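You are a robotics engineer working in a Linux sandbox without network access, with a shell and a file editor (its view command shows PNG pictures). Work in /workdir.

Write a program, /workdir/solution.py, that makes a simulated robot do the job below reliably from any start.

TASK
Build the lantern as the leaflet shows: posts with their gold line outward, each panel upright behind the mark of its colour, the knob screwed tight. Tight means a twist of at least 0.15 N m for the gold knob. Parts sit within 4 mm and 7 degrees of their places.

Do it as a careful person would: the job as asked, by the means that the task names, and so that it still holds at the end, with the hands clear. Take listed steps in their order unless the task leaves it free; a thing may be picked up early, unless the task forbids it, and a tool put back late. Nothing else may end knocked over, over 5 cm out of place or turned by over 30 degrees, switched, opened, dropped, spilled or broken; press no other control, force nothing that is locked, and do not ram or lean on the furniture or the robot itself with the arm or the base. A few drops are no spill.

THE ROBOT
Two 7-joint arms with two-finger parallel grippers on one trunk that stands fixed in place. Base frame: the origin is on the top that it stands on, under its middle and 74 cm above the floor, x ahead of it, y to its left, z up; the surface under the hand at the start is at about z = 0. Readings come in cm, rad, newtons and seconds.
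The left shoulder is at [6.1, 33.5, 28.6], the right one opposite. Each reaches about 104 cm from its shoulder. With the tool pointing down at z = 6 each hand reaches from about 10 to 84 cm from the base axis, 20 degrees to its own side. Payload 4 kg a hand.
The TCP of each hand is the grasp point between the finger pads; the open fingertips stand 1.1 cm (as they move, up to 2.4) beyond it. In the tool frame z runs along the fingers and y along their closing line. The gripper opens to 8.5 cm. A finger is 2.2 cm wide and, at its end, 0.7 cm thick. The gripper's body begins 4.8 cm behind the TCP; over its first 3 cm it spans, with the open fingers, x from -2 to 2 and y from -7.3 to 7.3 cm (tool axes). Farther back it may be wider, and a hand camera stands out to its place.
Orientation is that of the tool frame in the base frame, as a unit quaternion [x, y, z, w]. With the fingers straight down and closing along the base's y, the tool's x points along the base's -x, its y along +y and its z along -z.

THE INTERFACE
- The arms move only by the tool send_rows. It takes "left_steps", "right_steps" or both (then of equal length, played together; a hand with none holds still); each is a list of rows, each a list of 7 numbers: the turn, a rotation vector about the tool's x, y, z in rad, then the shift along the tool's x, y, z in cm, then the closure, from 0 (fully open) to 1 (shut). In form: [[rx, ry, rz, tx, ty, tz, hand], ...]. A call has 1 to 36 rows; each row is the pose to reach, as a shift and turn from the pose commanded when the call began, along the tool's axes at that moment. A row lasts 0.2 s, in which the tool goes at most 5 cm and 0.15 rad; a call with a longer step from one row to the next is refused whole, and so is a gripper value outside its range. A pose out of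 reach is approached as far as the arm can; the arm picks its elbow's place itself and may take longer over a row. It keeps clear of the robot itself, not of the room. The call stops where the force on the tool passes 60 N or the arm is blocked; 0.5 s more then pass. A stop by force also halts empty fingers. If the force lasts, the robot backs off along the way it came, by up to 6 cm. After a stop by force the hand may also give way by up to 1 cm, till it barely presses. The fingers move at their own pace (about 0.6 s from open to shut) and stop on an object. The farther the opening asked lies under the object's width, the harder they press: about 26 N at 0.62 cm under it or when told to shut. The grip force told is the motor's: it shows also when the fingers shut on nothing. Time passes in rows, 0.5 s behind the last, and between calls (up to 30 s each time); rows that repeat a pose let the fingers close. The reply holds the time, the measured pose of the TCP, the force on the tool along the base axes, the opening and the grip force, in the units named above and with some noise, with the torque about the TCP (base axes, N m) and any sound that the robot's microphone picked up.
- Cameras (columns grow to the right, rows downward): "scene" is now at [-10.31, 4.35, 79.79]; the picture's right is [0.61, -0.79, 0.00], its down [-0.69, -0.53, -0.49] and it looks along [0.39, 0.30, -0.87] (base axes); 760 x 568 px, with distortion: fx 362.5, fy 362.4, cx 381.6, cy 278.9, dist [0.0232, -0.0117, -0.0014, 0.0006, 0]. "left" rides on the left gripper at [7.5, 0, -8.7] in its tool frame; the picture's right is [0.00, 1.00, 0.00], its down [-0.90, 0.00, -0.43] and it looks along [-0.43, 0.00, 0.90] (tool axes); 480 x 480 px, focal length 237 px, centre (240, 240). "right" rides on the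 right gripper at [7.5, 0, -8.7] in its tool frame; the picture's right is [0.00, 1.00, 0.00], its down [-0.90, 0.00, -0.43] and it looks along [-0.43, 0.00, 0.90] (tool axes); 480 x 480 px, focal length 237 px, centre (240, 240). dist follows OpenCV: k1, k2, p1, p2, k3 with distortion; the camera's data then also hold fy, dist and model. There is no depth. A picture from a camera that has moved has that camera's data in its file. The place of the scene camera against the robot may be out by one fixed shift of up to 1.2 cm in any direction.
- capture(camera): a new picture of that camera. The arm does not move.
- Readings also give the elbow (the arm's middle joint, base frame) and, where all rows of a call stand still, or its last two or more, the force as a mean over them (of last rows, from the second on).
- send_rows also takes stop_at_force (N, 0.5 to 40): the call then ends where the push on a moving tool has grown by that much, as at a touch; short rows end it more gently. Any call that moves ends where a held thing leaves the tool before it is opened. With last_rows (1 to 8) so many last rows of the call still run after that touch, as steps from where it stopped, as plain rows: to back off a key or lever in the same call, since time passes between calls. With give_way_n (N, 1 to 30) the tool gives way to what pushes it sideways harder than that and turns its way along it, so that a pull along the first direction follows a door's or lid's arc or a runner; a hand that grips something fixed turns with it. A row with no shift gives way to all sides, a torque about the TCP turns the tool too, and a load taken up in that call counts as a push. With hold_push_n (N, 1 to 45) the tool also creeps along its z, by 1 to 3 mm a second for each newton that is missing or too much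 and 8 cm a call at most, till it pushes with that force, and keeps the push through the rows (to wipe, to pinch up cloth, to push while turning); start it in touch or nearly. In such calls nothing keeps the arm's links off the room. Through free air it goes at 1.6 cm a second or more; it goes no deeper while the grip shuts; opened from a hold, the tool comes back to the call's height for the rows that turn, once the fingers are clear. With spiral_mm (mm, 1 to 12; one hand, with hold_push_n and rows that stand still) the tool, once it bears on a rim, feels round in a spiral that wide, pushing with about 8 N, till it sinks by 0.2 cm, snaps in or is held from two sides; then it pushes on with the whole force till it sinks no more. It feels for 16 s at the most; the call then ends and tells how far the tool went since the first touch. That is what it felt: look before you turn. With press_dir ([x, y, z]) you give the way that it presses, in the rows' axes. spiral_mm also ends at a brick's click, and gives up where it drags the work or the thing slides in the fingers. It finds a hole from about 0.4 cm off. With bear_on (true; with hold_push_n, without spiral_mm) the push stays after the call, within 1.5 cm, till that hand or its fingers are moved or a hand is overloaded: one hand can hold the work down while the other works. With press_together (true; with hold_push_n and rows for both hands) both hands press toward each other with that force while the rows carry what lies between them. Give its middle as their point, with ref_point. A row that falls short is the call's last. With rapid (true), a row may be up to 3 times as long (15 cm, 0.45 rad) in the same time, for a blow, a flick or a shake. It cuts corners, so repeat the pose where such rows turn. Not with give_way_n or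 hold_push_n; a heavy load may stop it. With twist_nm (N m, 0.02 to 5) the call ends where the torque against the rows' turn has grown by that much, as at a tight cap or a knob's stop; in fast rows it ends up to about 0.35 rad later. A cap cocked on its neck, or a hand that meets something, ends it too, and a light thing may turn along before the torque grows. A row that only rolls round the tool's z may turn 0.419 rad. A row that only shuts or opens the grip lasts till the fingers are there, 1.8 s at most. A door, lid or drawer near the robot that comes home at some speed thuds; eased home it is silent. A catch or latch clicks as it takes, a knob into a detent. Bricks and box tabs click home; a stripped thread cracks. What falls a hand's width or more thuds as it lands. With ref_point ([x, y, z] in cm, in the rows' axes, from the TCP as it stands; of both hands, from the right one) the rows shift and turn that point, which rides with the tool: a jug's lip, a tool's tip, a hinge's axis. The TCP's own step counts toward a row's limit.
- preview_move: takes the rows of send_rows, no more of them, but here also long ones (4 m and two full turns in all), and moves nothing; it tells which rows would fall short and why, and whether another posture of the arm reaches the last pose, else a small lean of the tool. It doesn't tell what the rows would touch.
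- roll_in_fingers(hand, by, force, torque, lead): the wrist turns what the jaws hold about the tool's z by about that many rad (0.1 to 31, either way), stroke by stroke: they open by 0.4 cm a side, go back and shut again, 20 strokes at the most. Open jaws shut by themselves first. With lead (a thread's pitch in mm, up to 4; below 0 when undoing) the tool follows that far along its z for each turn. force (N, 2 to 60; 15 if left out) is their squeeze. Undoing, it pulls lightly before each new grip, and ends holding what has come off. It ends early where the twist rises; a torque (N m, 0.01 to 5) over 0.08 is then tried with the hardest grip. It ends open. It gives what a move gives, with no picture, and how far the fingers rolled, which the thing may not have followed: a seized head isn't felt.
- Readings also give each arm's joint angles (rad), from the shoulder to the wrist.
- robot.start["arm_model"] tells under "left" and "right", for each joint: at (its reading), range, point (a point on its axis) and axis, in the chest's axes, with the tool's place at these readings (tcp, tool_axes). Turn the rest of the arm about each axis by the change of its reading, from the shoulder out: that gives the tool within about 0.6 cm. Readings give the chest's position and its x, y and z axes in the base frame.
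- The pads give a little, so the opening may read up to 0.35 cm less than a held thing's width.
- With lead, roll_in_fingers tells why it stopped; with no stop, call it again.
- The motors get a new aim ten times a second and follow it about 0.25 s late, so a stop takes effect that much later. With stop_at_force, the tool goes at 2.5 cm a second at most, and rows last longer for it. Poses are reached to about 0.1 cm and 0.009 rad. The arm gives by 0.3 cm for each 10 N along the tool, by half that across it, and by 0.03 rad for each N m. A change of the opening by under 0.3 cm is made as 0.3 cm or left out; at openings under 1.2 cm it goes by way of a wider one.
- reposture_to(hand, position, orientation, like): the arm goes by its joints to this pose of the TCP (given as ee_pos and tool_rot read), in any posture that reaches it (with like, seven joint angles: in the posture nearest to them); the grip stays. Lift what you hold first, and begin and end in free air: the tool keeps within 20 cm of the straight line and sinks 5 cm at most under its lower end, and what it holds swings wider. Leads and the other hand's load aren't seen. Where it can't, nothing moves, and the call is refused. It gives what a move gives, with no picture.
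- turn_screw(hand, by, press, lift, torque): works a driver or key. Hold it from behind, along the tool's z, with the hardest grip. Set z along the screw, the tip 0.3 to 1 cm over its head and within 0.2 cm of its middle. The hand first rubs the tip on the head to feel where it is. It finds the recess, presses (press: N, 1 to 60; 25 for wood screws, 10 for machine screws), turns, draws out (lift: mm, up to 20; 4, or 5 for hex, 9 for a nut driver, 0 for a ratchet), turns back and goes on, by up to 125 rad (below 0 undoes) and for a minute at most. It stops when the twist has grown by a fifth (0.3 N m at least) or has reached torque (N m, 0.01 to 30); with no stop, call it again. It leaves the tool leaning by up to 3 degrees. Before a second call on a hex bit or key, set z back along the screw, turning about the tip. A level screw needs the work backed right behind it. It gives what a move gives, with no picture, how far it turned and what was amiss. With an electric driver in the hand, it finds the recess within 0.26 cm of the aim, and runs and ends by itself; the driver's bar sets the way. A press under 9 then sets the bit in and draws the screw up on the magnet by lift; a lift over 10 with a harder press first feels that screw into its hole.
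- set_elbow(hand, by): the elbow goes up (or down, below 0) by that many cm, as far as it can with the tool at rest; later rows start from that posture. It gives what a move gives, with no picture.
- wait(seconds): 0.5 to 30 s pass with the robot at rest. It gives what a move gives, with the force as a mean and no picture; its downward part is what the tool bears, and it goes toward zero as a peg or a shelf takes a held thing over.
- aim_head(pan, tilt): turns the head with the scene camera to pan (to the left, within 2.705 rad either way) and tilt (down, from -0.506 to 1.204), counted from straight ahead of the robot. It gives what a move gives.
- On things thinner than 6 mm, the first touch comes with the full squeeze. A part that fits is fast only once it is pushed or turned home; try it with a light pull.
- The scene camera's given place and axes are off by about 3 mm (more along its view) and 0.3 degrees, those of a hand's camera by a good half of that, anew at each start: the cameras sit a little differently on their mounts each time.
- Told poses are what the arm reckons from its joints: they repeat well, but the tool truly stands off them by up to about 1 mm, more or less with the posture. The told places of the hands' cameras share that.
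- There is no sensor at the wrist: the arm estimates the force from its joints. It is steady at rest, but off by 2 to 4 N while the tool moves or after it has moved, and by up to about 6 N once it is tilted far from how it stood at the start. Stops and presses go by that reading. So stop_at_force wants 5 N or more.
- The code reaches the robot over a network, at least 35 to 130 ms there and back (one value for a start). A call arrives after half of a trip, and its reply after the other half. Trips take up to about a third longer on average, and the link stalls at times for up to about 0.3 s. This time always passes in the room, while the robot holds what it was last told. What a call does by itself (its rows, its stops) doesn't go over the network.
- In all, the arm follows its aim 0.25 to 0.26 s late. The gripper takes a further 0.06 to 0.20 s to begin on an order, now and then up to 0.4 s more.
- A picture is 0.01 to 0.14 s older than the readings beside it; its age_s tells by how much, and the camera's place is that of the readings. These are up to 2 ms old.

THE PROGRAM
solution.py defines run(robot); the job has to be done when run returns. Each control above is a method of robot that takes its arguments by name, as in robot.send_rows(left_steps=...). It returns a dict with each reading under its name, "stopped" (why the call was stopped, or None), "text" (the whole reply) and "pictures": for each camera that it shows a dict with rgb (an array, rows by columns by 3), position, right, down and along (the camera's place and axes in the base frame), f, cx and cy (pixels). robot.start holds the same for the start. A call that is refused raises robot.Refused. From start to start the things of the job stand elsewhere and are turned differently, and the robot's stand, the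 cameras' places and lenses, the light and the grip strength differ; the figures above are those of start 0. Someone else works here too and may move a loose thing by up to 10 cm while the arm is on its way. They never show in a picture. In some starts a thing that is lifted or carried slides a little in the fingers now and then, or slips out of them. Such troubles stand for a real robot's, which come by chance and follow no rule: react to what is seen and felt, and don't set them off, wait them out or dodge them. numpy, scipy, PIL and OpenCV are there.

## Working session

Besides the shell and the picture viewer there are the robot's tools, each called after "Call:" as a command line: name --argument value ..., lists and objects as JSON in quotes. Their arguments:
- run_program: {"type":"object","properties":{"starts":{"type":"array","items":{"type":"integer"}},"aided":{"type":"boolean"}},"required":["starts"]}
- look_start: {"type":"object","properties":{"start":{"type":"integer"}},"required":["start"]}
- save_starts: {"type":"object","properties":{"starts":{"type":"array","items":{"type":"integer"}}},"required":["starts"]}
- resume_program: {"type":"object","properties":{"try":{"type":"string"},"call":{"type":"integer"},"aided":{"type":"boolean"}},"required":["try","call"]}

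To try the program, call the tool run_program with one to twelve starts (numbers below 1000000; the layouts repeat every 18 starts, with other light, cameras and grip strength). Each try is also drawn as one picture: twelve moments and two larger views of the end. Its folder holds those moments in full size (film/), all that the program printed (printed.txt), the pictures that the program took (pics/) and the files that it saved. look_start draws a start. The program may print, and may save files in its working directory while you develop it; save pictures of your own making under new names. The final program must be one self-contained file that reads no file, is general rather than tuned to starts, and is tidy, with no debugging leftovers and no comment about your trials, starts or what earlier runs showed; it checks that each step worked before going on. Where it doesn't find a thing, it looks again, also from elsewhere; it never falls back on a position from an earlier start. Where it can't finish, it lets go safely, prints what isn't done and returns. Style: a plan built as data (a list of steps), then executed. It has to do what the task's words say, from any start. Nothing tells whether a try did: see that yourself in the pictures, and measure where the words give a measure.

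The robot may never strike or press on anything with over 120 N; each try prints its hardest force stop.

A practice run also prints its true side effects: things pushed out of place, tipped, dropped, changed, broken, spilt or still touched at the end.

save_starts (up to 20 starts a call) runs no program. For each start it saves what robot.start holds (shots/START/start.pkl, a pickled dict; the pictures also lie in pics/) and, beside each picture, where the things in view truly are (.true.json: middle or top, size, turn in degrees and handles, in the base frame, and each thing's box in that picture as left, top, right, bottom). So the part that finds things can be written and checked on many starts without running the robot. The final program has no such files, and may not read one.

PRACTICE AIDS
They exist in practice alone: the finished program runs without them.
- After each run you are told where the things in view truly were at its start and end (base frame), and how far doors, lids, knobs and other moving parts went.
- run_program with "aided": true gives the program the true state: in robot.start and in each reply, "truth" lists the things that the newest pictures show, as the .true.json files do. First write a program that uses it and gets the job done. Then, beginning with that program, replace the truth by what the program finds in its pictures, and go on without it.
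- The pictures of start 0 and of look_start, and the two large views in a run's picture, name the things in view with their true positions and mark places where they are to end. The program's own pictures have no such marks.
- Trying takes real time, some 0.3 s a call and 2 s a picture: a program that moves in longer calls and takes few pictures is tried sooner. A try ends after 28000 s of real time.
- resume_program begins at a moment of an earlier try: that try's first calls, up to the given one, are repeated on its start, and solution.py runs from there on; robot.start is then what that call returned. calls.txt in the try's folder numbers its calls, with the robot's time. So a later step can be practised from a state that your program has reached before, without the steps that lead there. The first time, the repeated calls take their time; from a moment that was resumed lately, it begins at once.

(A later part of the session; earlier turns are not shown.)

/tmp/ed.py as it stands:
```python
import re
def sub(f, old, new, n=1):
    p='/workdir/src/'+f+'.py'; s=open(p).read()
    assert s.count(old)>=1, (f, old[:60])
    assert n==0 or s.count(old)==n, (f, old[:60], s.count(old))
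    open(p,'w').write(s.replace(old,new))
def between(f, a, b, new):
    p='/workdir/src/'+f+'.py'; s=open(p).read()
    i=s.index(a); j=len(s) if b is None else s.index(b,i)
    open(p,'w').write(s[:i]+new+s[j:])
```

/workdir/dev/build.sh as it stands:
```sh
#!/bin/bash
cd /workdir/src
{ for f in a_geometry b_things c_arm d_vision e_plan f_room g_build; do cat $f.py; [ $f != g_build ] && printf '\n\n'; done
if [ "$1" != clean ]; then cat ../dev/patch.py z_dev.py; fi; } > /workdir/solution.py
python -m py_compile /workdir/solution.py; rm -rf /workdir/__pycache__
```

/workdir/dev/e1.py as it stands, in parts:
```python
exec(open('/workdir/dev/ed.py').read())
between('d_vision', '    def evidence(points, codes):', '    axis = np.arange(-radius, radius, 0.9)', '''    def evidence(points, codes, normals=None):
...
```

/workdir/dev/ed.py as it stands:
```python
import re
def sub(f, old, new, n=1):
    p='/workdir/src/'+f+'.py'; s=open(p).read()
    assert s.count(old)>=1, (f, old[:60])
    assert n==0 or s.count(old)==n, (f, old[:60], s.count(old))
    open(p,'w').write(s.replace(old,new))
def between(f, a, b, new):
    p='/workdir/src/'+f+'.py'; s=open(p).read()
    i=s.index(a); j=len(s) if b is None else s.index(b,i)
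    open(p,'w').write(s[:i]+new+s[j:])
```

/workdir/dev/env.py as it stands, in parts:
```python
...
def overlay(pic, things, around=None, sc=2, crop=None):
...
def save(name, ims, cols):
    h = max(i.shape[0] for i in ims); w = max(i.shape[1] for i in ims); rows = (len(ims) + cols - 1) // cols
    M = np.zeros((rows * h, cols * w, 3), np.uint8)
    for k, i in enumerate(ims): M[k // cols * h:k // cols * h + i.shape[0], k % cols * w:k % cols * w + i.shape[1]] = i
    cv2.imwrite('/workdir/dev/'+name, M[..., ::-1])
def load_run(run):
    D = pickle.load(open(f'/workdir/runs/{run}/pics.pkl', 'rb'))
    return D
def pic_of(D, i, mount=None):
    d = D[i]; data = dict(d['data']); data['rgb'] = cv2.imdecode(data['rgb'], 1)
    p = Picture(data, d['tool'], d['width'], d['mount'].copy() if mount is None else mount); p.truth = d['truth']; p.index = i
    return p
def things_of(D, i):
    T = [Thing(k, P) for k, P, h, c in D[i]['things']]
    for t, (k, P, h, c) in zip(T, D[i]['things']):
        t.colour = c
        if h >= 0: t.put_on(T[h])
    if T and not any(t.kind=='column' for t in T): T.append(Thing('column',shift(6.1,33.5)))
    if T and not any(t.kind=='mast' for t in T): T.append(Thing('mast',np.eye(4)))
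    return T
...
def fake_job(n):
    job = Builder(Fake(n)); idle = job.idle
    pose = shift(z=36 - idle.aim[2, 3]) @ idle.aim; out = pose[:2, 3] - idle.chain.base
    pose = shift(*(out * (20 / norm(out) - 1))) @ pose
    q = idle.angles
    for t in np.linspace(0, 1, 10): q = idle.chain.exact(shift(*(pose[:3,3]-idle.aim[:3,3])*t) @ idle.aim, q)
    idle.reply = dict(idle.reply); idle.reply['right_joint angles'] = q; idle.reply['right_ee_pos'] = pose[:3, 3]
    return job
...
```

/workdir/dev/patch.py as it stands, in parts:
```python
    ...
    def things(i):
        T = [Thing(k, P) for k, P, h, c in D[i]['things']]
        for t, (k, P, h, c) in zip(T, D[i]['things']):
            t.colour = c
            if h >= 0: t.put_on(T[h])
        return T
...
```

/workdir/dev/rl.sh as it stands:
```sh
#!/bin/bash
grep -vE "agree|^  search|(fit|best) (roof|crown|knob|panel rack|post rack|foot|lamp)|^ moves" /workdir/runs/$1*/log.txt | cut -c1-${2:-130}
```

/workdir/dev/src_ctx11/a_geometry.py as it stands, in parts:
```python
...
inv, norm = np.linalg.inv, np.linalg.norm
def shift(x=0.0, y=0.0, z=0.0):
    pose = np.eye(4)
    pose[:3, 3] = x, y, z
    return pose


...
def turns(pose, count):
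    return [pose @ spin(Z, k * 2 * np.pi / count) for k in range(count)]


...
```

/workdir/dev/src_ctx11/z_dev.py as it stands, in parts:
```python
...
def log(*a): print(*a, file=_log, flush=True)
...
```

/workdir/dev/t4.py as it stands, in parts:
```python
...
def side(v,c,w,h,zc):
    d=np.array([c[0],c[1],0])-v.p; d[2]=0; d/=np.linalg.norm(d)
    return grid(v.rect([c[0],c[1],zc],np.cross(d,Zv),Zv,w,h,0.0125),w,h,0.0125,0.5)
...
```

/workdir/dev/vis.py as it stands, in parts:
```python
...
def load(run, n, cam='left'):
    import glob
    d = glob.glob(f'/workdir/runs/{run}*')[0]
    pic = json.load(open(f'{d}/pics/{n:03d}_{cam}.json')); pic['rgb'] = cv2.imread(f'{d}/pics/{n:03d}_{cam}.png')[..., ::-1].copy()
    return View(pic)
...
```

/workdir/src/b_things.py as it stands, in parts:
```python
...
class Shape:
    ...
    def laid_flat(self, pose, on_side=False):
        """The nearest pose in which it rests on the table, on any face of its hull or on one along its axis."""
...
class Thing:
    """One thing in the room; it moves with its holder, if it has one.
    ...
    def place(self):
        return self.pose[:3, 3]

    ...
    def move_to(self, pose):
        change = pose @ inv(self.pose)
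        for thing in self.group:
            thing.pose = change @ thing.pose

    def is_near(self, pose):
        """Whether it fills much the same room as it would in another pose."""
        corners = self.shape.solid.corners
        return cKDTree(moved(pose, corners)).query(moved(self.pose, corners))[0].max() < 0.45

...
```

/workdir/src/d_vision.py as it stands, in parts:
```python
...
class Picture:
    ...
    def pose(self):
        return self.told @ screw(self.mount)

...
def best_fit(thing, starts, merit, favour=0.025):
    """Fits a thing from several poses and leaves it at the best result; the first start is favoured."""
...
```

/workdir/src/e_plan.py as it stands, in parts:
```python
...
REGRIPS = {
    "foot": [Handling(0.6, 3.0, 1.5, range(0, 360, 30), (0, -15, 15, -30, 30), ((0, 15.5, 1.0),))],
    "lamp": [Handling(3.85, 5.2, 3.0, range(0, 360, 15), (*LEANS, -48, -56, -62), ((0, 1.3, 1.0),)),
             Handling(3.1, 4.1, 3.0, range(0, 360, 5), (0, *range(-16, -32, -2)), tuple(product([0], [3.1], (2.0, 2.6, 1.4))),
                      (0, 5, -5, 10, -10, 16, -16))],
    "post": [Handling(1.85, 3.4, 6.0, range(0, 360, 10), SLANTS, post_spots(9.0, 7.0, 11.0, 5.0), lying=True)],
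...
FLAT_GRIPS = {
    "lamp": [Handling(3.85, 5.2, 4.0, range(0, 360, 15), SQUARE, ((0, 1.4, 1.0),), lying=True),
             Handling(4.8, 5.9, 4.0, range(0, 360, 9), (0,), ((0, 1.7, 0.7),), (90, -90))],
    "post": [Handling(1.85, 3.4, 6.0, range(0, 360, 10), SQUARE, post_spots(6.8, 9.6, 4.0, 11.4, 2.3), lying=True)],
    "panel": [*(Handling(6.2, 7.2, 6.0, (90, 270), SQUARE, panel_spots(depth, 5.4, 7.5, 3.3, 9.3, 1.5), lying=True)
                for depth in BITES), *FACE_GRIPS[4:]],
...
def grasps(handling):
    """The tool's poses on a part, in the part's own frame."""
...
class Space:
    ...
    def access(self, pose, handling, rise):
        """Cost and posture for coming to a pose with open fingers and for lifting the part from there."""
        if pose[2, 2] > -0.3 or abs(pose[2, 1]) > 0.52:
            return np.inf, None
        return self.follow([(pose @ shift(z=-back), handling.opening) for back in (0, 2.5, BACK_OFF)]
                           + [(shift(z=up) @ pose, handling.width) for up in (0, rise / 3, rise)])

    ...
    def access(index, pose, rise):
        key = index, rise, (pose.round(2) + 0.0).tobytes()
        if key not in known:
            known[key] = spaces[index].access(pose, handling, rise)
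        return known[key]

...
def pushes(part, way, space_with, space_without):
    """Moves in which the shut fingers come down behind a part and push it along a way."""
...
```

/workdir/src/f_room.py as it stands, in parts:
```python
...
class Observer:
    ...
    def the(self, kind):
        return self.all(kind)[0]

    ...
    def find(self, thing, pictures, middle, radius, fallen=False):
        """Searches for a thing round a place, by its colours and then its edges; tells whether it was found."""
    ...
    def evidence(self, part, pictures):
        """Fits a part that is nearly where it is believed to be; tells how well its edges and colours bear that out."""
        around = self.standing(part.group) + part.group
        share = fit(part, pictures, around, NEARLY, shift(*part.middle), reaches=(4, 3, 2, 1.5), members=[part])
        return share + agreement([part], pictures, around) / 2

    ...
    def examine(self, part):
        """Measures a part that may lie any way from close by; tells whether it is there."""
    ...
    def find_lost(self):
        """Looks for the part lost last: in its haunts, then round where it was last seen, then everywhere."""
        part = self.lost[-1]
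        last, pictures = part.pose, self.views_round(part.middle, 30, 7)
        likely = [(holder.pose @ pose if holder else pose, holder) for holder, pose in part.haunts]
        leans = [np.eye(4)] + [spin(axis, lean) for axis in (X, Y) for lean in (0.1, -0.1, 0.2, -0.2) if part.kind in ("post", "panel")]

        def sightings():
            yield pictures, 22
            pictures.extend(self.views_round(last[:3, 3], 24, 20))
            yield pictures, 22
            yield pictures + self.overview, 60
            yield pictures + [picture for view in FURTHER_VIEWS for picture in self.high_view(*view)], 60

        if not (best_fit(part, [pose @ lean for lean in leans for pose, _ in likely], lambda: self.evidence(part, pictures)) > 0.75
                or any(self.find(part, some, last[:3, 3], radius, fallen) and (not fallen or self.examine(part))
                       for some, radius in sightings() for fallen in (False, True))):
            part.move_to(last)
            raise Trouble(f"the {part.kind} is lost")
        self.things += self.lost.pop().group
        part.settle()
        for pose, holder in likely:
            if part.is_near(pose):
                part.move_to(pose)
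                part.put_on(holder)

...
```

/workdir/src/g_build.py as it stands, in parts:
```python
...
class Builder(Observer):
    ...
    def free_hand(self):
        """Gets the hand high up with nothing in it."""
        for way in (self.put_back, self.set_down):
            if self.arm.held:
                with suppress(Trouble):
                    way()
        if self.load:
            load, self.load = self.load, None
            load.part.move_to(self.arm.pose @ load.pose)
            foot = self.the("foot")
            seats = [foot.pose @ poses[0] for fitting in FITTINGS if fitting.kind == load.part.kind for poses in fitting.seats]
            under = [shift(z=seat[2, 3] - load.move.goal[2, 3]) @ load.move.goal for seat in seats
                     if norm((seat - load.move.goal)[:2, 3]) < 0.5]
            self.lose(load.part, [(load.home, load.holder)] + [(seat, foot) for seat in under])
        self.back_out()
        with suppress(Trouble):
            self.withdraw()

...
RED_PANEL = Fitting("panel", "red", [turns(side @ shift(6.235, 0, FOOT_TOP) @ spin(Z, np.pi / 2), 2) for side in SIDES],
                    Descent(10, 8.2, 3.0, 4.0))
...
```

Call:
resume_program --try "039_start5" --call 470 --aided true

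```text
start 5: the program ran to its end; ended at 1922 s after 322 calls; force stops 0; side effects: none; picture: runs/043_start5/film.png
truly, at the start (base frame, cm): lantern foot middle [62.1, 51.7, 9.9], turned -39.0 degrees; lantern lamp middle [49.8, 62.7, 2.4], turned -144.0 degrees; lantern post middle [61.0, 84.0, 7.6], turned 134.0 degrees; red lantern panel middle [30.9, 53.4, 6.0], turned -158.0 degrees; lantern post middle [57.1, 80.2, 7.6], turned 134.0 degrees; cream lantern panel middle [23.1, 50.3, 6.0], turned -158.0 degrees; lantern post middle [53.1, 76.4, 7.6], turned 134.0 degrees; red lantern panel middle [32.4, 49.6, 6.0], turned -158.0 degrees; lantern post middle [64.5, 80.4, 7.6], turned 134.0 degrees; cream lantern panel middle [24.5, 46.5, 6.0], turned -158.0 degrees; lantern post middle [60.5, 76.6, 7.6], turned 134.0 degrees; red lantern panel middle [33.8, 45.9, 6.0], turned -158.0 degrees; lantern post middle [56.6, 72.8, 7.6], turned 134.0 degrees; cream lantern panel middle [26.0, 42.8, 6.0], turned -158.0 degrees; lantern crown middle [73.6, 71.4, 1.4], turned -127.0 degrees; lantern roof middle [40.9, 31.2, 2.3], turned 47.0 degrees
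truly, at the end (base frame, cm): lantern foot middle [62.1, 51.7, 9.9], turned -39.0 degrees; lantern post middle [63.3, 58.6, 7.4], turned 81.0 degrees; red lantern panel middle [31.0, 53.2, 6.0], turned 21.0 degrees; lantern post middle [56.7, 56.1, 7.4], turned 141.0 degrees; cream lantern panel middle [23.1, 50.3, 6.0], turned -158.0 degrees; lantern post middle [67.6, 47.2, 7.4], turned -38.0 degrees; red lantern panel middle [30.6, 50.6, 5.3], turned 42.0 degrees; lantern post middle [68.7, 54.1, 7.4], turned 21.0 degrees; cream lantern panel middle [24.5, 46.6, 6.0], turned -158.0 degrees; lantern post middle [61.0, 44.7, 7.4], turned -99.0 degrees; red lantern panel middle [58.2, 46.8, 7.4], turned 141.0 degrees; lantern post middle [55.6, 49.1, 7.4], turned -159.0 degrees; cream lantern panel middle [26.0, 42.9, 6.0], turned -158.0 degrees; lantern crown middle [73.6, 71.4, 1.4], turned -127.0 degrees; lantern roof middle [40.9, 31.2, 2.3], turned 47.0 degrees; gold knob middle [45.1, 56.8, 1.3], turned 10.0 degrees
case: resumed
case: the panel is lost
case: the panel is lost
case: the panel is lost
case: the panel is lost
```

Call:
resume_program --try "038_start3" --call 312 --aided true

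```text
start 3: the program ran to its end; ended at 864 s after 94 calls; force stops 0; side effects: none; picture: runs/044_start3/film.png
truly, at the start (base frame, cm): lantern foot middle [52.1, 47.7, 9.9], turned 53.0 degrees; lantern lamp middle [58.9, 62.2, 2.4], turned 121.0 degrees; lantern post middle [57.7, 83.1, 7.6], turned 132.0 degrees; red lantern panel middle [25.3, 55.4, 6.0], turned -130.0 degrees; lantern post middle [53.6, 79.4, 7.6], turned 132.0 degrees; cream lantern panel middle [19.9, 48.9, 6.0], turned -130.0 degrees; lantern post middle [49.5, 75.7, 7.6], turned 132.0 degrees; red lantern panel middle [28.4, 52.8, 6.0], turned -130.0 degrees; lantern post middle [61.0, 79.4, 7.6], turned 132.0 degrees; cream lantern panel middle [23.0, 46.4, 6.0], turned -130.0 degrees; lantern post middle [57.0, 75.7, 7.6], turned 132.0 degrees; red lantern panel middle [31.4, 50.2, 6.0], turned -130.0 degrees; lantern post middle [52.9, 72.0, 7.6], turned 132.0 degrees; cream lantern panel middle [26.0, 43.8, 6.0], turned -130.0 degrees; lantern crown middle [71.6, 71.4, 1.4], turned -126.0 degrees; lantern roof middle [29.4, 28.9, 2.3], turned -133.0 degrees
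truly, at the end (base frame, cm): lantern foot middle [52.1, 47.7, 9.9], turned 53.0 degrees; lantern lamp middle [52.0, 47.7, 4.4], turned -86.0 degrees; lantern post middle [56.4, 53.3, 7.4], turned 53.0 degrees; red lantern panel middle [25.3, 55.4, 6.0], turned -130.0 degrees; lantern post middle [47.8, 42.1, 7.4], turned -131.0 degrees; cream lantern panel middle [19.9, 48.9, 6.0], turned -130.0 degrees; lantern post middle [45.1, 48.6, 7.4], turned 174.0 degrees; red lantern panel middle [46.3, 45.3, 7.4], turned -67.0 degrees; lantern post middle [59.1, 46.8, 7.4], turned -8.0 degrees; cream lantern panel middle [23.0, 46.3, 6.0], turned -130.0 degrees; lantern post middle [54.8, 41.2, 7.4], turned -67.0 degrees; red lantern panel middle [31.5, 50.0, 6.0], turned -130.0 degrees; lantern post middle [49.4, 54.2, 7.4], turned 113.0 degrees; cream lantern panel middle [26.0, 43.8, 6.0], turned -130.0 degrees; lantern crown middle [71.6, 71.4, 1.4], turned -126.0 degrees; lantern roof middle [29.4, 28.9, 2.3], turned -133.0 degrees
case: resumed
```

```bash
cd /workdir; for r in 042 043 044; do echo == $r; dev/rl.sh $r | grep -vE "^  fit" | head -44; done
```

```text
== 042
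RECOVER #0
FIND_LOST #17
  best panel [5, 6] [] d [0.00 0.00 0.00] [0 0 0] z 19.95 T [-0.44 4.29 -17.95] yaw -75.0 tilt 0/0
  fallen panel 0.10 [36.2 40.7 0.5] 81
EXAMINE #26 panel
  best panel [13, 14] [1.71 1.71 1.66] d [-0.00 0.00 10.80] [3141 0 0] z 1.59 T [-0.01 -0.03 -0.03] yaw 0.1 tilt 94/94
ASSEMBLE #34 panel
SET_ASIDE #34 panel
PUSH_OUT #34 panel
  TROUBLE assemble no grip takes the panel off its place
RECOVER #34
FIND_LOST #51
  best panel [24, 25] [1.22 1.22 1.22] d [0.00 0.03 -0.03] [-1 1 3] z 1.56 T [-0.04 -0.03 0.00] yaw 0.2 tilt 94/94
ASSEMBLE #60 panel
SET_ASIDE #60 panel
PUSH_OUT #60 panel
  TROUBLE assemble no grip takes the panel off its place
RECOVER #60
FIND_LOST #77
  best panel [35, 36] [1.23 1.23 1.23] d [0.02 0.04 -0.03] [1 2 6] z 1.56 T [-0.05 -0.05 -0.00] yaw 0.2 tilt 94/94
ASSEMBLE #86 panel
SET_ASIDE #86 panel
PUSH_OUT #86 panel
  TROUBLE assemble no grip takes the panel off its place
RECOVER #86
FIND_LOST #103
  best panel [46, 47] [1.22 1.22 1.22] d [0.02 0.04 -0.03] [-1 0 2] z 1.55 T [-0.04 -0.04 0.01] yaw 0.1 tilt 94/94
ASSEMBLE #112 panel
SET_ASIDE #112 panel
PUSH_OUT #112 panel
  TROUBLE assemble no grip takes the panel off its place
RESULT FAILED
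END mount [-0.026 -0.071 -0.397 -0.002 -0.     0.   ] cpu 161 wall 281 rss 434
== 043
RECOVER #0
FIND_LOST #17
  best panel [5, 6] [] d [0.00 0.00 0.00] [0 0 0] z 15.81 T [-10.56 -1.27 -15.21] yaw 21.0 tilt 0/0
  fallen panel 0.01 [58.0 47.6 10.7] 167
  fallen panel 0.00 [44.5 32.9 3.1] 90
  fallen panel 0.16 [37.9 117.6 4.7] 97
EXAMINE #37 panel
  best panel [17, 18] [1.03 1.03 1.03] d [0.00 0.00 0.00] [0 -0 0] z 1.88 T [-9.82 -62.48 3.19] yaw -21.9 tilt 0/80
  fallen panel 0.16 [40.8 125.8 18.2] 118
  TROUBLE find_lost the panel is lost
  TROUBLE recover the panel is lost
RECOVER #80
FIND_LOST #97
  best panel [38, 39] [] d [0.00 0.00 -0.00] [0 -0 -0] z 15.81 T [-10.56 -1.27 -15.21] yaw 21.0 tilt 0/0
  fallen panel 0.00 [40.7 36.4 9.2] 144
  fallen panel 0.02 [57.7 45.8 -0.6] 3
  fallen panel 0.16 [36.0 114.5 7.4] 99
EXAMINE #117 panel
  best panel [50, 51] [1.06 1.06 1.06] d [0.05 0.05 -0.00] [0 -6 -6] z 6.48 T [-9.21 -57.86 0.59] yaw -18.6 tilt 0/101
  fallen panel 0.15 [46.3 124.9 20.7] 173
  TROUBLE find_lost the panel is lost
  TROUBLE recover the panel is lost
RECOVER #160
FIND_LOST #177
  best panel [71, 72] [] d [0.00 0.00 -0.00] [0 0 -0] z 15.81 T [-10.56 -1.27 -15.21] yaw 21.0 tilt 0/0
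  fallen panel 0.00 [40.2 40.8 2.9] 67
  fallen panel 0.01 [60.4 45.7 10.0] 160
  fallen panel 0.16 [45.6 110.7 3.2] 76
EXAMINE #197 panel
  best panel [83, 84] [1.06 1.06 1.06] d [-0.09 0.11 -0.05] [5 13 -4] z 4.77 T [-9.46 -61.05 2.07] yaw -24.8 tilt 0/99
  fallen panel 0.14 [40.2 125.6 19.0] 121
  TROUBLE find_lost the panel is lost
  TROUBLE recover the panel is lost
RECOVER #241
FIND_LOST #258
  best panel [104, 105] [] d [0.00 0.00 -0.00] [0 -0 -0] z 15.81 T [-10.56 -1.27 -15.21] yaw 21.0 tilt 0/0
  fallen panel 0.01 [57.2 45.6 -0.5] 15
  fallen panel 0.01 [57.4 46.2 -0.6] 7
  fallen panel 0.16 [35.6 113.8 7.5] 98
EXAMINE #278 panel
  best panel [116, 117] [1.02 1.02 1.02] d [-0.00 0.00 -0.00] [0 0 -0] z 2.75 T [-10.69 -64.04 3.85] yaw -28.5 tilt 0/96
  fallen panel 0.16 [41.8 128.0 16.7] 102
  TROUBLE find_lost the panel is lost
  TROUBLE recover the panel is lost
== 044
RECOVER #0
FIND_LOST #17
  best panel [5, 6] [] d [0.00 0.00 0.00] [0 0 0] z 16.57 T [0.67 0.09 -14.57] yaw -68.0 tilt 0/0
  fallen panel 0.05 [44.5 46.5 2.2] 21
EXAMINE #28 panel
  best panel [13, 14] [1.39 1.39 1.13] d [-0.00 -0.00 -0.00] [-0 0 0] z 2.05 T [-0.01 -0.03 -0.05] yaw -0.6 tilt 0/0
ASSEMBLE #38 panel
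SET_ASIDE #38 panel
  best panel [15, 16] [0.65] d [-0.02 -0.01 -0.00] [0 0 -1] z 2.05 T [-0.03 -0.02 -0.05] yaw -0.9 tilt 0/0
  best panel [15, 16] [0.63 0.53 0.40] d [0.02 0.01 0.00] [-0 -0 1] z 2.05 T [-0.01 -0.03 -0.05] yaw -1.0 tilt 0/0
  pinch panel t759 w 0.4 lean 0 roll 0
LOWER #49
  best panel [18] [0.66 0.65 0.64] d [10.11 11.10 11.04] [3 -2 -1091] z 13.06 T [6.05 -0.01 -0.06] yaw -0.5 tilt 0/0
   #55 send t779 [31.54 50.06 12.07] e [0.00 -0.03 0.80] F [-1 2 1] w 0.4 TOUCH
  best panel [19, 20] [0.47 0.40 0.29] d [0.13 0.02 0.00] [-7 0 -4] z 0.60 T [0.01 -0.01 0.00] yaw -0.1 tilt 0/0
  best panel [21, 22] [0.87 0.55 0.44] d [-0.01 0.02 -0.00] [-5 0 -4] z 0.60 T [0.07 -0.00 0.01] yaw 0.0 tilt 3/2
  pinch panel t808 w 6.16 lean -10 roll 0
LOWER #78
  best panel [25] [0.87 0.73 0.71] d [-2.26 -5.59 -0.10] [-4 -1 -1] z 15.86 T [0.13 -0.00 0.04] yaw 0.6 tilt 0/0
CHECK_SEATED #86 panel
RESULT OK
END mount [ 0.136 -0.011 -0.049 -0.001  0.002  0.001] cpu 36 wall 118 rss 410
```

```bash
cd /workdir; python - <<'E'
exec(open('/workdir/dev/env.py').read())
ims=[]
for run,idx in (('042_start2',(11,13,14)),('043_start5',(7,11,13))):
    D=load_run(run)
    for i in idx: ims.append(cv2.resize(overlay(pic_of(D,i),[])[60:760,130:830],(480,480)))
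save('o.png',ims,3)
E
```

```text
(no output)
```

View /workdir/dev/o.png

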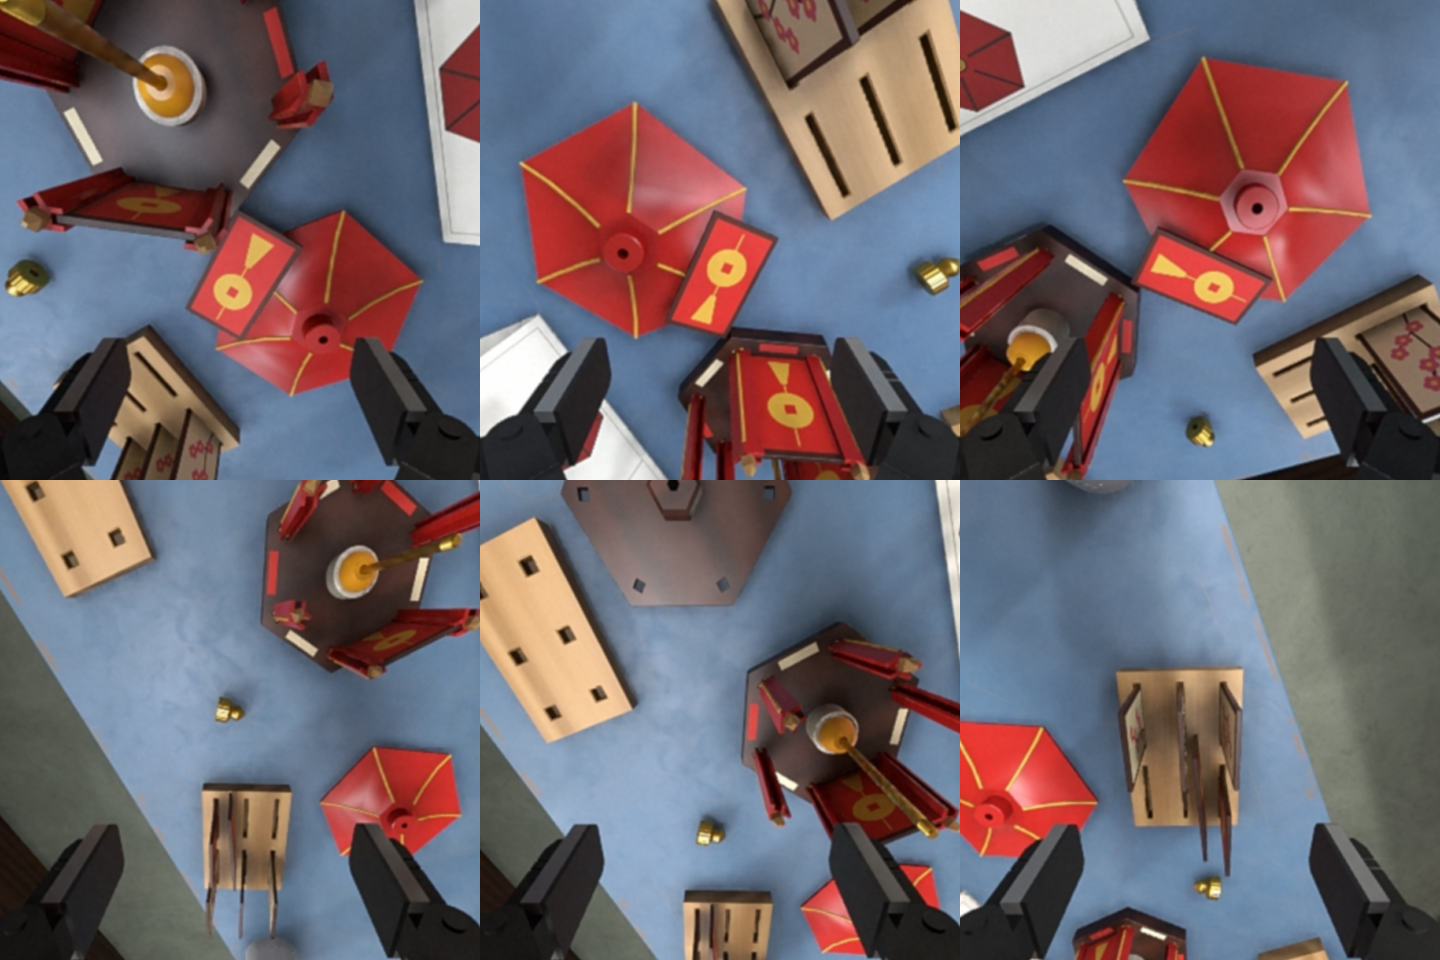

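```bash
cd /workdir; cat dev/t73.py; cat > dev/t75.py <<'E'
exec(open('/workdir/dev/env.py').read())
run,i=sys.argv[1],int(sys.argv[2]); D=load_run(run); job=fake_job(int(run.split('start')[1])%18)
job.mount[:]=D[i]['mount']; job.things=things_of(D,i); job.overview=[pic_of(D,k,job.mount) for k in range(7)]
part=[t for t in job.things if t.kind=='panel' and not t.holder]
print(part)
E
python dev/t75.py 042_start2 16; python dev/t75.py 042_start2 15;  python - <<'E'
exec(open('/workdir/dev/env.py').read())
D=load_run('042_start2'); print([(i,d['call'],len(d['things'])) for i,d in enumerate(D)][10:30])
E
```

```text
# plans for found stray panels at given calls
import sys; a=sys.argv; sys.argv=a[:1]
exec(open('/workdir/dev/env.py').read())
for case in a[1:]:
    run,call=case.split(':'); D=load_run(run); n=int(run.split('start')[1])%18
    i=next(i for i,d in enumerate(D) if d['call']>int(call) and d['load'] is None and any(k=='panel' and h<0 and c!='any' for k,P,h,c in d['things']))
    job=fake_job(n); job.things=things_of(D,i); 
    j=max(k for k in range(i) if D[k]['tool'][2,3]>41)
    job.overview=[pic_of(D,k) for k in range(j-6,j+1)]
    part=next(t for t in job.things if t.kind=='panel' and not t.holder and t.colour!='any')
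    foot=job.the('foot'); places=[[shift(z=4)@foot.pose@p for p in poses] for poses in RED_PANEL.seats]
    t0=time.time(); plan=job.regrip(part,lambda: job.moves([part],places,HANDLING['panel'],10),(32,55)); t1=time.time()
    s='-'
    if plan: m=plan[0]; s='w%.1f lean %.0f spot %s -> %s z%.1f'%(m.handling.width,np.degrees(np.arccos(-m.grasp[2,2])),m.handling.spots[0],plan[1] and plan[1].kind,m.goal[2,3])
    elif m:=job.plan_push(part): s='push %s'%(m.goal-part.pose)[:2,3]
    print(case,part.middle.round(1),'up %.0f normal %.0f'%(np.degrees(tilt(part.pose)),np.degrees(np.arccos(abs(part.pose[2,1])))),s,'%.0f+%.0fs'%(t1-t0,time.time()-t1),flush=True)
[]
[]
[(10, 26, 22), (11, 28, 22), (12, 30, 22), (13, 32, 22), (14, 34, 22), (15, 39, 22), (16, 41, 22), (17, 43, 22), (18, 45, 22), (19, 47, 22), (20, 49, 22), (21, 51, 22), (22, 54, 22), (23, 56, 22), (24, 58, 22), (25, 60, 22), (26, 65, 22), (27, 67, 22), (28, 69, 22), (29, 71, 22)]
```

```bash
cd /workdir; cat > dev/t75.py <<'E'
exec(open('/workdir/dev/env.py').read())
D=load_run('042_start2'); job=fake_job(2); i=14
job.mount[:]=D[i]['mount']; job.things=things_of(D,i); job.overview=[pic_of(D,k,job.mount) for k in range(7)]
part=Thing('panel',shift(43,35,20)); part.colour='red'
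print(job.find(part,[pic_of(D,k,job.mount) for k in range(7,11)],part.place,22,True))
job.views_round=lambda *a:[pic_of(D,k,job.mount) for k in range(11,15)]
print(job.examine(part),part.pose); job.things.append(part)
pickle.dump(([(t.kind,t.pose,job.things.index(t.holder) if t.holder else -1,t.colour) for t in job.things]),open('/workdir/dev/case042.pkl','wb'))
E
python dev/t75.py; cat > dev/t76.py <<'E'
exec(open('/workdir/dev/env.py').read())
D=load_run('042_start2'); job=fake_job(2); i=14
job.mount[:]=D[i]['mount']; D[i]['things']=pickle.load(open('/workdir/dev/case042.pkl','rb')); job.things=things_of(D,i); job.overview=[pic_of(D,k,job.mount) for k in range(7)]
part=job.things[-1]
ways = np.array([side[:3, 0] * length for side in turns(np.eye(4), 24) for length in (3, 5, 8, 11)])
rooms, space, flat = job.rooms(part, part.pose, ways), job.space(part), part.shape.laid_flat(part.pose)
for way,r in zip(ways,rooms):
    gaps = [part.gaps(job.things, shift(*step[:2], 0.4) @ part.pose).min() for step in np.linspace(0, way, 15)]
    if min(gaps) > min(gaps[0], 0.3) - 0.3:
        g=any(space.access(shift(*way) @ flat @ grasp.pose, handling, handling.rise)[1] is not None for handling in REGRIPS[part.kind] + FLAT_GRIPS.get(part.kind, []) for grasp in grasps(handling))
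        print(way.round(1),'%.2f %.2f'%(gaps[0],min(gaps)),'room %.1f'%np.median(r),g, g and next(pushes(part,way,job.space(),space),None) is not None)
E
python dev/t76.py
```

```text
True
True [[ 0.087  0.049 -0.995 48.182]
 [ 0.974 -0.214  0.075 38.33 ]
 [-0.209 -0.976 -0.067  1.594]
 [ 0.     0.     0.     1.   ]]
[-2.6  1.5  0. ] 0.02 -0.15 room 0.9 False False
[-2.9  0.8  0. ] 0.02 0.02 room 0.4 False False
[-3.  0.  0.] 0.02 0.02 room 0.3 False False
[-5.  0.  0.] 0.02 -0.01 room 0.4 False False
[-2.9 -0.8  0. ] 0.02 -0.06 room 0.3 False False
[-4.8 -1.3  0. ] 0.02 -0.06 room 0.4 False False
[ 2.9 -0.8  0. ] 0.02 -0.17 room 0.3 False False
```

```bash
cd /workdir; awk '/RECOVER #1385/{f=1} f' runs/039_start5/log.txt | grep -vE "agree|^  search|(fit|best) (roof|crown|knob|panel rack|post rack|foot|lamp)|^ moves" | cut -c1-160 | head -50; grep -n "RECOVER\|RESULT\|INJECT" runs/039_start5/log.txt | tail -12
```

```text
RECOVER #1385
FIND_LOST #1401
  best panel [425, 426] [0.99 0.98 0.87] d [34.79 -7.14 -12.94] [106 65 -2975] z 1.99 T [-5.84 1.25 0.04] yaw -59.9 tilt 0/6
ASSEMBLE #1410 panel
SET_ASIDE #1410 panel
PUSH_OUT #1410 panel
  TROUBLE assemble no grip takes the panel off its place
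RECOVER #1410
FIND_LOST #1427
  best panel [436, 437] [0.48 0.44 0.44] d [0.04 -0.05 -0.13] [74 -99 9] z 1.85 T [-6.15 0.64 0.16] yaw -60.2 tilt 0/4
  fallen panel 0.21 [34.8 51.2 4.5] 112
  fit panel [436, 437] s0.90 d [-0.49 1.68 0.00] [134 -17 -94] z 3.01 T [-0.04 0.08 -0.05] yaw -0.3 tilt 104/105
  fit panel [436, 437] s0.90 d [-0.06 -0.46 0.34] [68 143 -213] z 3.00 T [-0.04 0.08 -0.05] yaw -0.2 tilt 104/104
  fit panel [436, 437] s0.90 d [0.33 -1.68 -1.47] [-137 8 -65] z 3.01 T [-0.04 0.08 -0.05] yaw -0.3 tilt 104/105
  fit panel [436, 437] s0.90 d [-0.46 -0.06 -0.09] [82 -38 100] z 0.29 T [-0.04 0.08 -0.05] yaw -0.3 tilt 104/75
  fit panel [436, 437] s0.90 d [0.29 0.48 -1.79] [151 19 -275] z 2.99 T [-0.03 0.08 -0.05] yaw -0.2 tilt 104/104
  fit panel [436, 437] s0.90 d [-0.21 -1.93 -0.91] [-103 58 -18] z 3.01 T [-0.04 0.08 -0.05] yaw -0.3 tilt 104/105
EXAMINE #1436 panel
  fit panel [440, 441] s0.95 d [-0.02 -0.05 0.02] [1 0 9] z 3.05 T [-0.07 0.05 -0.10] yaw -0.2 tilt 104/105
  best panel [440, 441] [1.53 1.53 1.12] d [0.00 0.00 0.00] [-0 -0 -0] z 3.05 T [-0.07 0.05 -0.10] yaw -0.2 tilt 104/105
  fit panel [440, 441] s0.95 d [0.00 -0.00 -0.00] [-0 -0 -0] z 3.05 T [-0.07 0.05 -0.10] yaw -0.2 tilt 104/105
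ASSEMBLE #1445 panel
SET_ASIDE #1445 panel
  fit panel [442, 443] s0.92 d [-0.03 -0.01 0.04] [-0 1 0] z 3.05 T [-0.09 0.01 -0.10] yaw -0.1 tilt 104/105
  pinch panel t3367 w 0.0 lean 90 roll 0
  TROUBLE set_aside the fingers did not close on the panel as expected
  TROUBLE assemble the fingers did not close on the panel as expected
RECOVER #1454
  fit panel [449, 450] s0.96 d [0.84 0.07 -0.15] [2 -60 -16] z 3.05 T [-0.06 0.06 -0.10] yaw -0.7 tilt 105/105
ASSEMBLE #1472 panel
SET_ASIDE #1472 panel
  fit panel [451, 452] s0.92 d [-0.07 -0.01 0.04] [0 -0 -0] z 3.05 T [-0.08 -0.02 -0.10] yaw -0.7 tilt 105/105
  pinch panel t3425 w 0.0 lean 70 roll 0
  TROUBLE set_aside the fingers did not close on the panel as expected
  TROUBLE assemble the fingers did not close on the panel as expected
RESULT slide in cream panel 3 FAILED #1482
RECOVER #1487
  fit panel [458, 459] s0.38 d [-0.15 0.02 -0.10] [0 -0 -0] z 3.05 T [0.96 -2.53 -0.10] yaw 3.3 tilt 105/105
  best panel [458, 459] [0.37] d [-0.05 -0.00 0.01] [-0 6 2] z 3.05 T [0.96 -2.55 -0.10] yaw 3.6 tilt 105/105
  best panel [458, 459] [0.40 0.38 0.25] d [-0.00 -0.00 0.00] [-0 1 0] z 3.05 T [0.95 -2.55 -0.10] yaw 3.7 tilt 105/105
END mount [ 0.091 -0.124 -0.066  0.002  0.003  0.001] cpu 570 wall 2078 rss 758
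729:RECOVER #854
876:RECOVER #1182
963:RESULT slide in cream panel 1 OK #1302
969:  INJECT 2s [24.39 47.59 12.44]
971:RECOVER #1312
1033:RESULT slide in cream panel 2 OK #1372
1048:  INJECT 7s [26.38 44.56 23.81]
1051:RECOVER #1385
1107:RECOVER #1410
1199:RECOVER #1454
1232:RESULT slide in cream panel 3 FAILED #1482
1233:RECOVER #1487
```

```bash
cd /workdir; grep -h -A1 "^FIND_LOST" runs/0[23]*/log.txt | grep "^  best" | awk '{print}' | sed -E 's/\[[0-9]+, [0-9]+\] //; s/ d \[[^]]*\] \[[^]]*\]//' | awk '{s=$3; gsub(/[\[\]]/,"",s); if (s+0>0.55) print}' | sort -k2,2 -k3,3 | cut -c1-110 | head -70
```

```text
  best crown [1.28 0.50] z 0.05 T [-0.02 -0.06 -0.05] yaw 0.3 tilt 0/0
  best knob [1.08] z 1.42 
  best knob [1.09] z 1.45 
  best knob [1.10] z 1.42 
  best knob [1.11] z 1.41 
  best knob [1.12] z 1.42 
  best knob [1.12] z 1.46 
  best panel [0.57 0.55 0.54] z 0.23 T [2.22 1.61 -0.04] yaw -0.3 tilt 90/90
  best panel [0.92 0.74 0.71] z 1.90 T [-0.08 -0.08 0.10] yaw 0.5 tilt 0/0
  best panel [1.40 1.40 1.40] z 2.95 T [-0.03 0.05 -0.16] yaw 0.1 tilt 104/104
```

```bash
cd /workdir; cat > dev/t77.py <<'E'
exec(open('/workdir/dev/env.py').read())
# evidence of empty and full seats in FIND_LOST pictures
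import re
for run in ('039_start5','039_start2','039_start6','039_start8'):
    D=load_run(run); job=fake_job(int(run.split('start')[1])%18); L=open(f'/workdir/runs/{run}/log.txt').read()
    seen=set()
    for call in map(int,re.findall(r'FIND_LOST #(\d+)',L)):
        i=next(i for i,d in enumerate(D) if d['call']>call)
        job.mount[:]=D[i]['mount']; job.things=things_of(D,i); pics=[pic_of(D,k,job.mount) for k in range(i,i+4)]
        foot=job.the('foot'); n=sum(t.kind=='panel' for t in foot.load); d=norm(pics[0].pose[:2,3]-foot.place[:2])
        if (n,int(d/10)) in seen: continue
        seen.add((n,int(d/10))); out=[]
        for poses in RED_PANEL.seats:
            seat=foot.pose@poses[0]; there=[t for t in foot.load if t.kind=='panel' and norm(t.place-seat[:3,3])<1]
            for colour in ([there[0].colour] if there else ['red','cream']):
                p=there[0] if there else Thing('panel',seat); p.colour=colour; p.move_to(seat)
                e=job.evidence(p,pics); near=p.is_near(seat); p.move_to(seat)
                out.append(('F' if there else 'e')+colour[0]+'%.2f%s'%(e,'' if near else '~'))
        print(run,call,n,'d%.0f'%d,*out,flush=True)
    del D
E
timeout 550 python dev/t77.py
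```

```text
039_start5 342 0 d17 er0.03 ec-0.00 er0.58 ec0.43 er0.34 ec0.38 er0.54 ec0.48 er0.13~ ec0.05~ er-0.04 ec-0.04
039_start5 387 0 d21 er0.28~ ec0.07~ er0.39 ec0.38 er0.50~ ec0.42~ er0.34 ec0.17 er-0.04 ec0.05 er-0.15~ ec-0.15~
039_start5 487 1 d10 er0.10~ ec0.18~ er0.42 ec0.35 er0.42~ ec0.46~ Fr0.95 er0.17~ ec0.14~ er0.07 ec0.11
039_start5 871 2 d7 er0.06~ ec0.16~ Fr0.77 er0.41 ec0.46 Fr0.92 er0.36~ ec0.30~ er-0.06~ ec-0.05~
039_start5 1329 3 d24 er0.00 ec0.00 Fr0.81 Fc1.09 Fr0.86 er0.00 ec0.00 er0.38 ec0.58
039_start5 1401 4 d20 Fc0.00 Fr0.84 Fc1.12 Fr0.83 er0.49 ec0.86 er0.55 ec0.74
039_start5 1427 4 d12 Fc0.99 Fr1.01 Fc0.92 Fr0.88 er0.37 ec0.48 er0.26 ec0.40
039_start2 352 1 d14 er0.19 ec0.31 er0.27~ ec0.28~ er0.21~ ec0.34~ Fr0.85 er0.16 ec0.19 er0.29 ec0.37
039_start2 465 2 d11 er0.12~ ec0.23~ Fr0.85 er0.16 ec0.24 Fr0.84 er0.23 ec0.32 er0.28 ec0.46
039_start2 499 2 d4 er0.06~ ec0.12~ Fr1.03 er0.29 ec0.23 Fr1.03 er0.46 ec0.54 er0.37 ec0.22
039_start2 903 3 d16 er0.10~ ec0.22~ Fr0.81 Fc0.87 Fr0.84 er0.34~ ec0.45~ er0.30 ec0.44
039_start2 949 3 d6 er-0.02~ ec0.10~ Fr0.84 Fc0.83 Fr0.83 er0.23 ec0.46 er0.31 ec0.46
039_start6 329 0 d12 er0.11 ec0.19 er0.23 ec0.33 er0.16~ ec0.15~ er0.30~ ec0.41~ er0.23 ec0.39 er0.06~ ec0.15~
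039_start6 553 1 d12 er0.09~ ec0.17~ er0.37~ ec0.46~ er0.32~ ec0.25~ er0.25~ ec0.38~ Fr0.91 er0.06 ec0.13
039_start6 647 2 d22 er0.45 ec0.27 er0.35 ec0.37 Fr0.86 er0.25 ec0.18 Fr1.03 er0.16~ ec0.30~
039_start6 673 2 d11 er0.12 ec0.20 er0.28~ ec0.38~ Fr0.99 er0.20 ec0.27 Fr0.84 er0.09 ec0.19
039_start6 862 3 d11 er0.29 ec0.35 Fc0.91 Fr0.71 er0.24 ec0.35 Fr0.80 er0.21 ec0.48
039_start8 321 0 d13 er0.14 ec0.28 er0.22~ ec0.28~ er0.36~ ec0.50~ er0.39~ ec0.41~ er0.35 ec0.43 er0.14~ ec0.26~
039_start8 431 1 d14 er-0.06 ec-0.06 Fr0.95 er0.37 ec0.38 er0.45 ec0.39 er0.38 ec0.15 er0.03~ ec0.03~
039_start8 640 1 d8 er-0.05 ec-0.05 Fr0.94 er0.43 ec0.47 er0.40 ec0.43 er0.12 ec0.09 er-0.08 ec-0.08
039_start8 715 2 d14 er0.21~ ec0.17~ Fr0.90 er0.36~ ec0.36~ Fr0.93 er0.16 ec0.02 er0.03~ ec0.03~
039_start8 958 3 d8 er0.12 ec0.25 Fr0.86 Fc0.96 Fr0.83 er0.29 ec0.27 er-0.15 ec-0.17
039_start8 983 3 d11 er0.13~ ec0.29~ Fr0.76 Fc1.04 Fr0.76 er0.10 ec0.29 er0.11 ec0.00
```

```bash
cd /workdir; python - <<'E'
exec(open('/workdir/dev/ed.py').read())
sub('g_build','''                     if norm((seat - load.move.goal)[:2, 3]) < 0.5]''','''                     if norm((seat - load.move.goal)[:2, 3]) < 0.5 and norm((seat - load.part.pose)[:2, 3]) < 4]''')
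sub('f_room','''        if not (best_fit(part, [pose @ lean for lean in leans for pose, _ in likely], lambda: self.evidence(part, pictures)) > 0.75
                or any(self.find(part, some, last[:3, 3], radius, fallen) and (not fallen or self.examine(part))
                       for some, radius in sightings() for fallen in (False, True))):''','''        starts = [pose @ lean for lean in leans for pose, _ in likely]
        if not (best_fit(part, starts, lambda: self.evidence(part, pictures)) > 0.7
                or any(self.find(part, some, last[:3, 3], radius, fallen) and (not fallen or self.examine(part))
                       for some, radius in sightings() for fallen in (False, True))):''')
E
dev/build.sh clean; awk 'length>124 {print FILENAME": "FNR": "length}' src/[a-g]*.py | wc -l; awk 'length>120' src/[a-g]*.py | wc -l; awk 'length>125 {print FILENAME": "FNR": "$0}' src/[a-g]*.py
```

```text
36
55
src/b_things.py: 41:     def __init__(self, pieces, prints=(), repeat=2 * np.pi, pitch=1.0, rests=(0,), likenesses=(np.eye(4),), contrasts=(0, 0)):
src/b_things.py: 47:         lines = [(a, b, first, second, (first + second) * contrasts[0]) for piece in pieces for a, b, first, second in piece.edges()]
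src/b_things.py: 78:                  [box(*opening, (size[2] - 0.02, size[2]), "tan", shift(*slot[:2, 3])) for slot in slots], np.pi, contrasts=(0, -1))
src/b_things.py: 85:     "crown": Shape([lathe(6, [(9.0, 0), (9.0, PLATE)], "brown"), lathe(6, [(2.0, PLATE), (2.0, 2.55), (1.72, 2.8)], "brown")],
src/b_things.py: 87:     "roof": Shape([lathe(6, [(10.0, 0), (10.0, 0.8), (2.4, 3.2)], "red"), rounded(20, [(1.46, 3.2), (1.46, ROOF_TOP)], "red")],
src/b_things.py: 89:     "lamp": Shape([rounded(24, [(2.02, 0), (2.02, 2.8)], "white"), rounded(24, [(1.62, 2.8), (1.45, 4.2), (0.87, 4.8)], "gold")],
src/b_things.py: 96:                    [box(6.2 - 2 * FRAME, (0.18, 0.2), (FRAME, PANEL_HEIGHT - FRAME), "any", side) for side in turns(np.eye(4), 2)],
src/b_things.py: 152:                 if thing is not self and norm(thing.middle - moved(pose, solid.middle)) < thing.shape.solid.radius + solid.radius]
src/b_things.py: 153:         return np.min([np.ones(len(skin))] + [t.shape.solid.distances(moved(inv(t.pose), skin)).min(1) for t in near], axis=0)
src/c_arm.py: 112:         return self.call("send_rows", None if "hold_push_n" in options else poses[-1], **{f"{self.side}_steps": rows}, **options)
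src/d_vision.py: 76:         return cv2.remap(self.rgb, flat, None, cv2.INTER_LINEAR, borderMode=cv2.BORDER_REPLICATE).reshape(*pixels.shape[:-1], 3)
src/d_vision.py: 225:         return evidence(probes[:count] @ axes + places[:, None, :3], colours[:count], thing.shape.normals[few[:count]] @ axes).mean(1)
src/e_plan.py: 36:              Handling(3.1, 4.1, 3.0, range(0, 360, 5), (0, *range(-16, -32, -2)), tuple(product([0], [3.1], (2.0, 2.6, 1.4))),
src/e_plan.py: 73:             pose = (shift(side, 0, along + depth * np.cos(slant) + 1.1 * abs(np.sin(slant))) @ pointing_down(yaw * DEG, slant)
src/e_plan.py: 75:         found.append(Grasp(pose, ((abs(lean) - handling.leans[0]) / 25) ** 2 + abs(roll) / 5 + 0.4 * handling.spots.index(spot)))
src/e_plan.py: 169:                 aim = np.clip(start + (goal - start) * rng.random() + rng.normal(size=7) * 0.6, self.chain.low + 0.1, self.chain.high - 0.1)
src/e_plan.py: 183:             nodes = np.array([start, goal, *(wander(margin) if swings is None else exits(start, swings) + exits(goal, swings))])
src/e_plan.py: 189:                 blocked = next(((i, j) for i, j in zip(path, path[1:]) if not clear(tuple(nodes[i]), tuple(nodes[j]), margin)), None)
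src/e_plan.py: 240:         tip = tip @ shift(0, side * np.ptp(skin @ np.cross(Z, ahead)), max(0.15, share * skin[:, 2].max()) + 1.1 * abs(np.sin(lean * DEG)))
src/e_plan.py: 248:             if angles is not None and space_without.follow([(stop, 0) for stop in along + [along[-1] @ shift(z=-BACK_OFF)]])[1] is not None:
src/f_room.py: 84:                          @ spin(np.cross(ahead, Z), lean * DEG) @ spin(Z, side + turn) @ shift(offset) @ pointing_down(np.pi, 0)
src/f_room.py: 135:             return fit(thing, pictures, others + thing.group, 2 * np.array(ANYHOW if fallen else ON_TABLE), shift(*thing.middle),
src/f_room.py: 136:                        reaches=(10, 8, 6, 4, 2) if thing.kind in (*BYSTANDERS, "panel") else (6, 4, 3, 2, 1.5), members=[thing])
src/f_room.py: 139:             if score > (0.04 if fallen else 0.35) and len(tried) < 6 and all(norm((pose - other)[:3]) > 1.5 for *_, other in tried):
src/f_room.py: 173:         leans, play = ((0, 0.05, -0.05), (0.2, 0.05, 0, 0.03, 0, 0.005)) if part.kind == "panel" else ((0,), (0.2, 0.2, 0, 0, 0, 0.02))
src/f_room.py: 183:                 strips = moved(part.pose, np.array([[(0.6, y, z) for y in np.linspace(-0.3, 0.3, 9)] for z in np.arange(4, 11, 0.5)]))
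src/f_room.py: 196:             return fit(part, pictures, self.standing([part]) + [part], play, part.pose @ shift(*part.shape.solid.middle), reaches=(3, 2, 1.5))
src/f_room.py: 208:         return share > (0.55 if part.kind == "panel" else 0.4) and agreement([part], pictures, self.standing([part]) + [part]) > 0
src/f_room.py: 249:         leans = [np.eye(4)] + [spin(axis, lean) for axis in (X, Y) for lean in (0.1, -0.1, 0.2, -0.2) if part.kind in ("post", "panel")]
src/f_room.py: 293:                     areas = [(foot.place, 35) for foot in self.all("foot") if kind in SMALL] + [(self.chain.base + (35, 10), 68)]
src/g_build.py: 185:             if len(spots) < count and costs[i] < costs.min() + 1 + self.variety and all(norm(grid[i] - spot) > 5 for spot in spots):
src/g_build.py: 198:             stands.append(([[pose] for slot in free for pose in turns(slot, 4 if part.kind == "post" else 2)], rack, INTO_RACK))
src/g_build.py: 330:         met = self.arm.call("roll_in_fingers", None, hand=self.arm.side, by=by, force=15, lead=THREAD_PITCH_MM, torque=torque)
src/g_build.py: 373:             seats = [foot.pose @ poses[0] for fitting in FITTINGS if fitting.kind == load.part.kind for poses in fitting.seats]
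```

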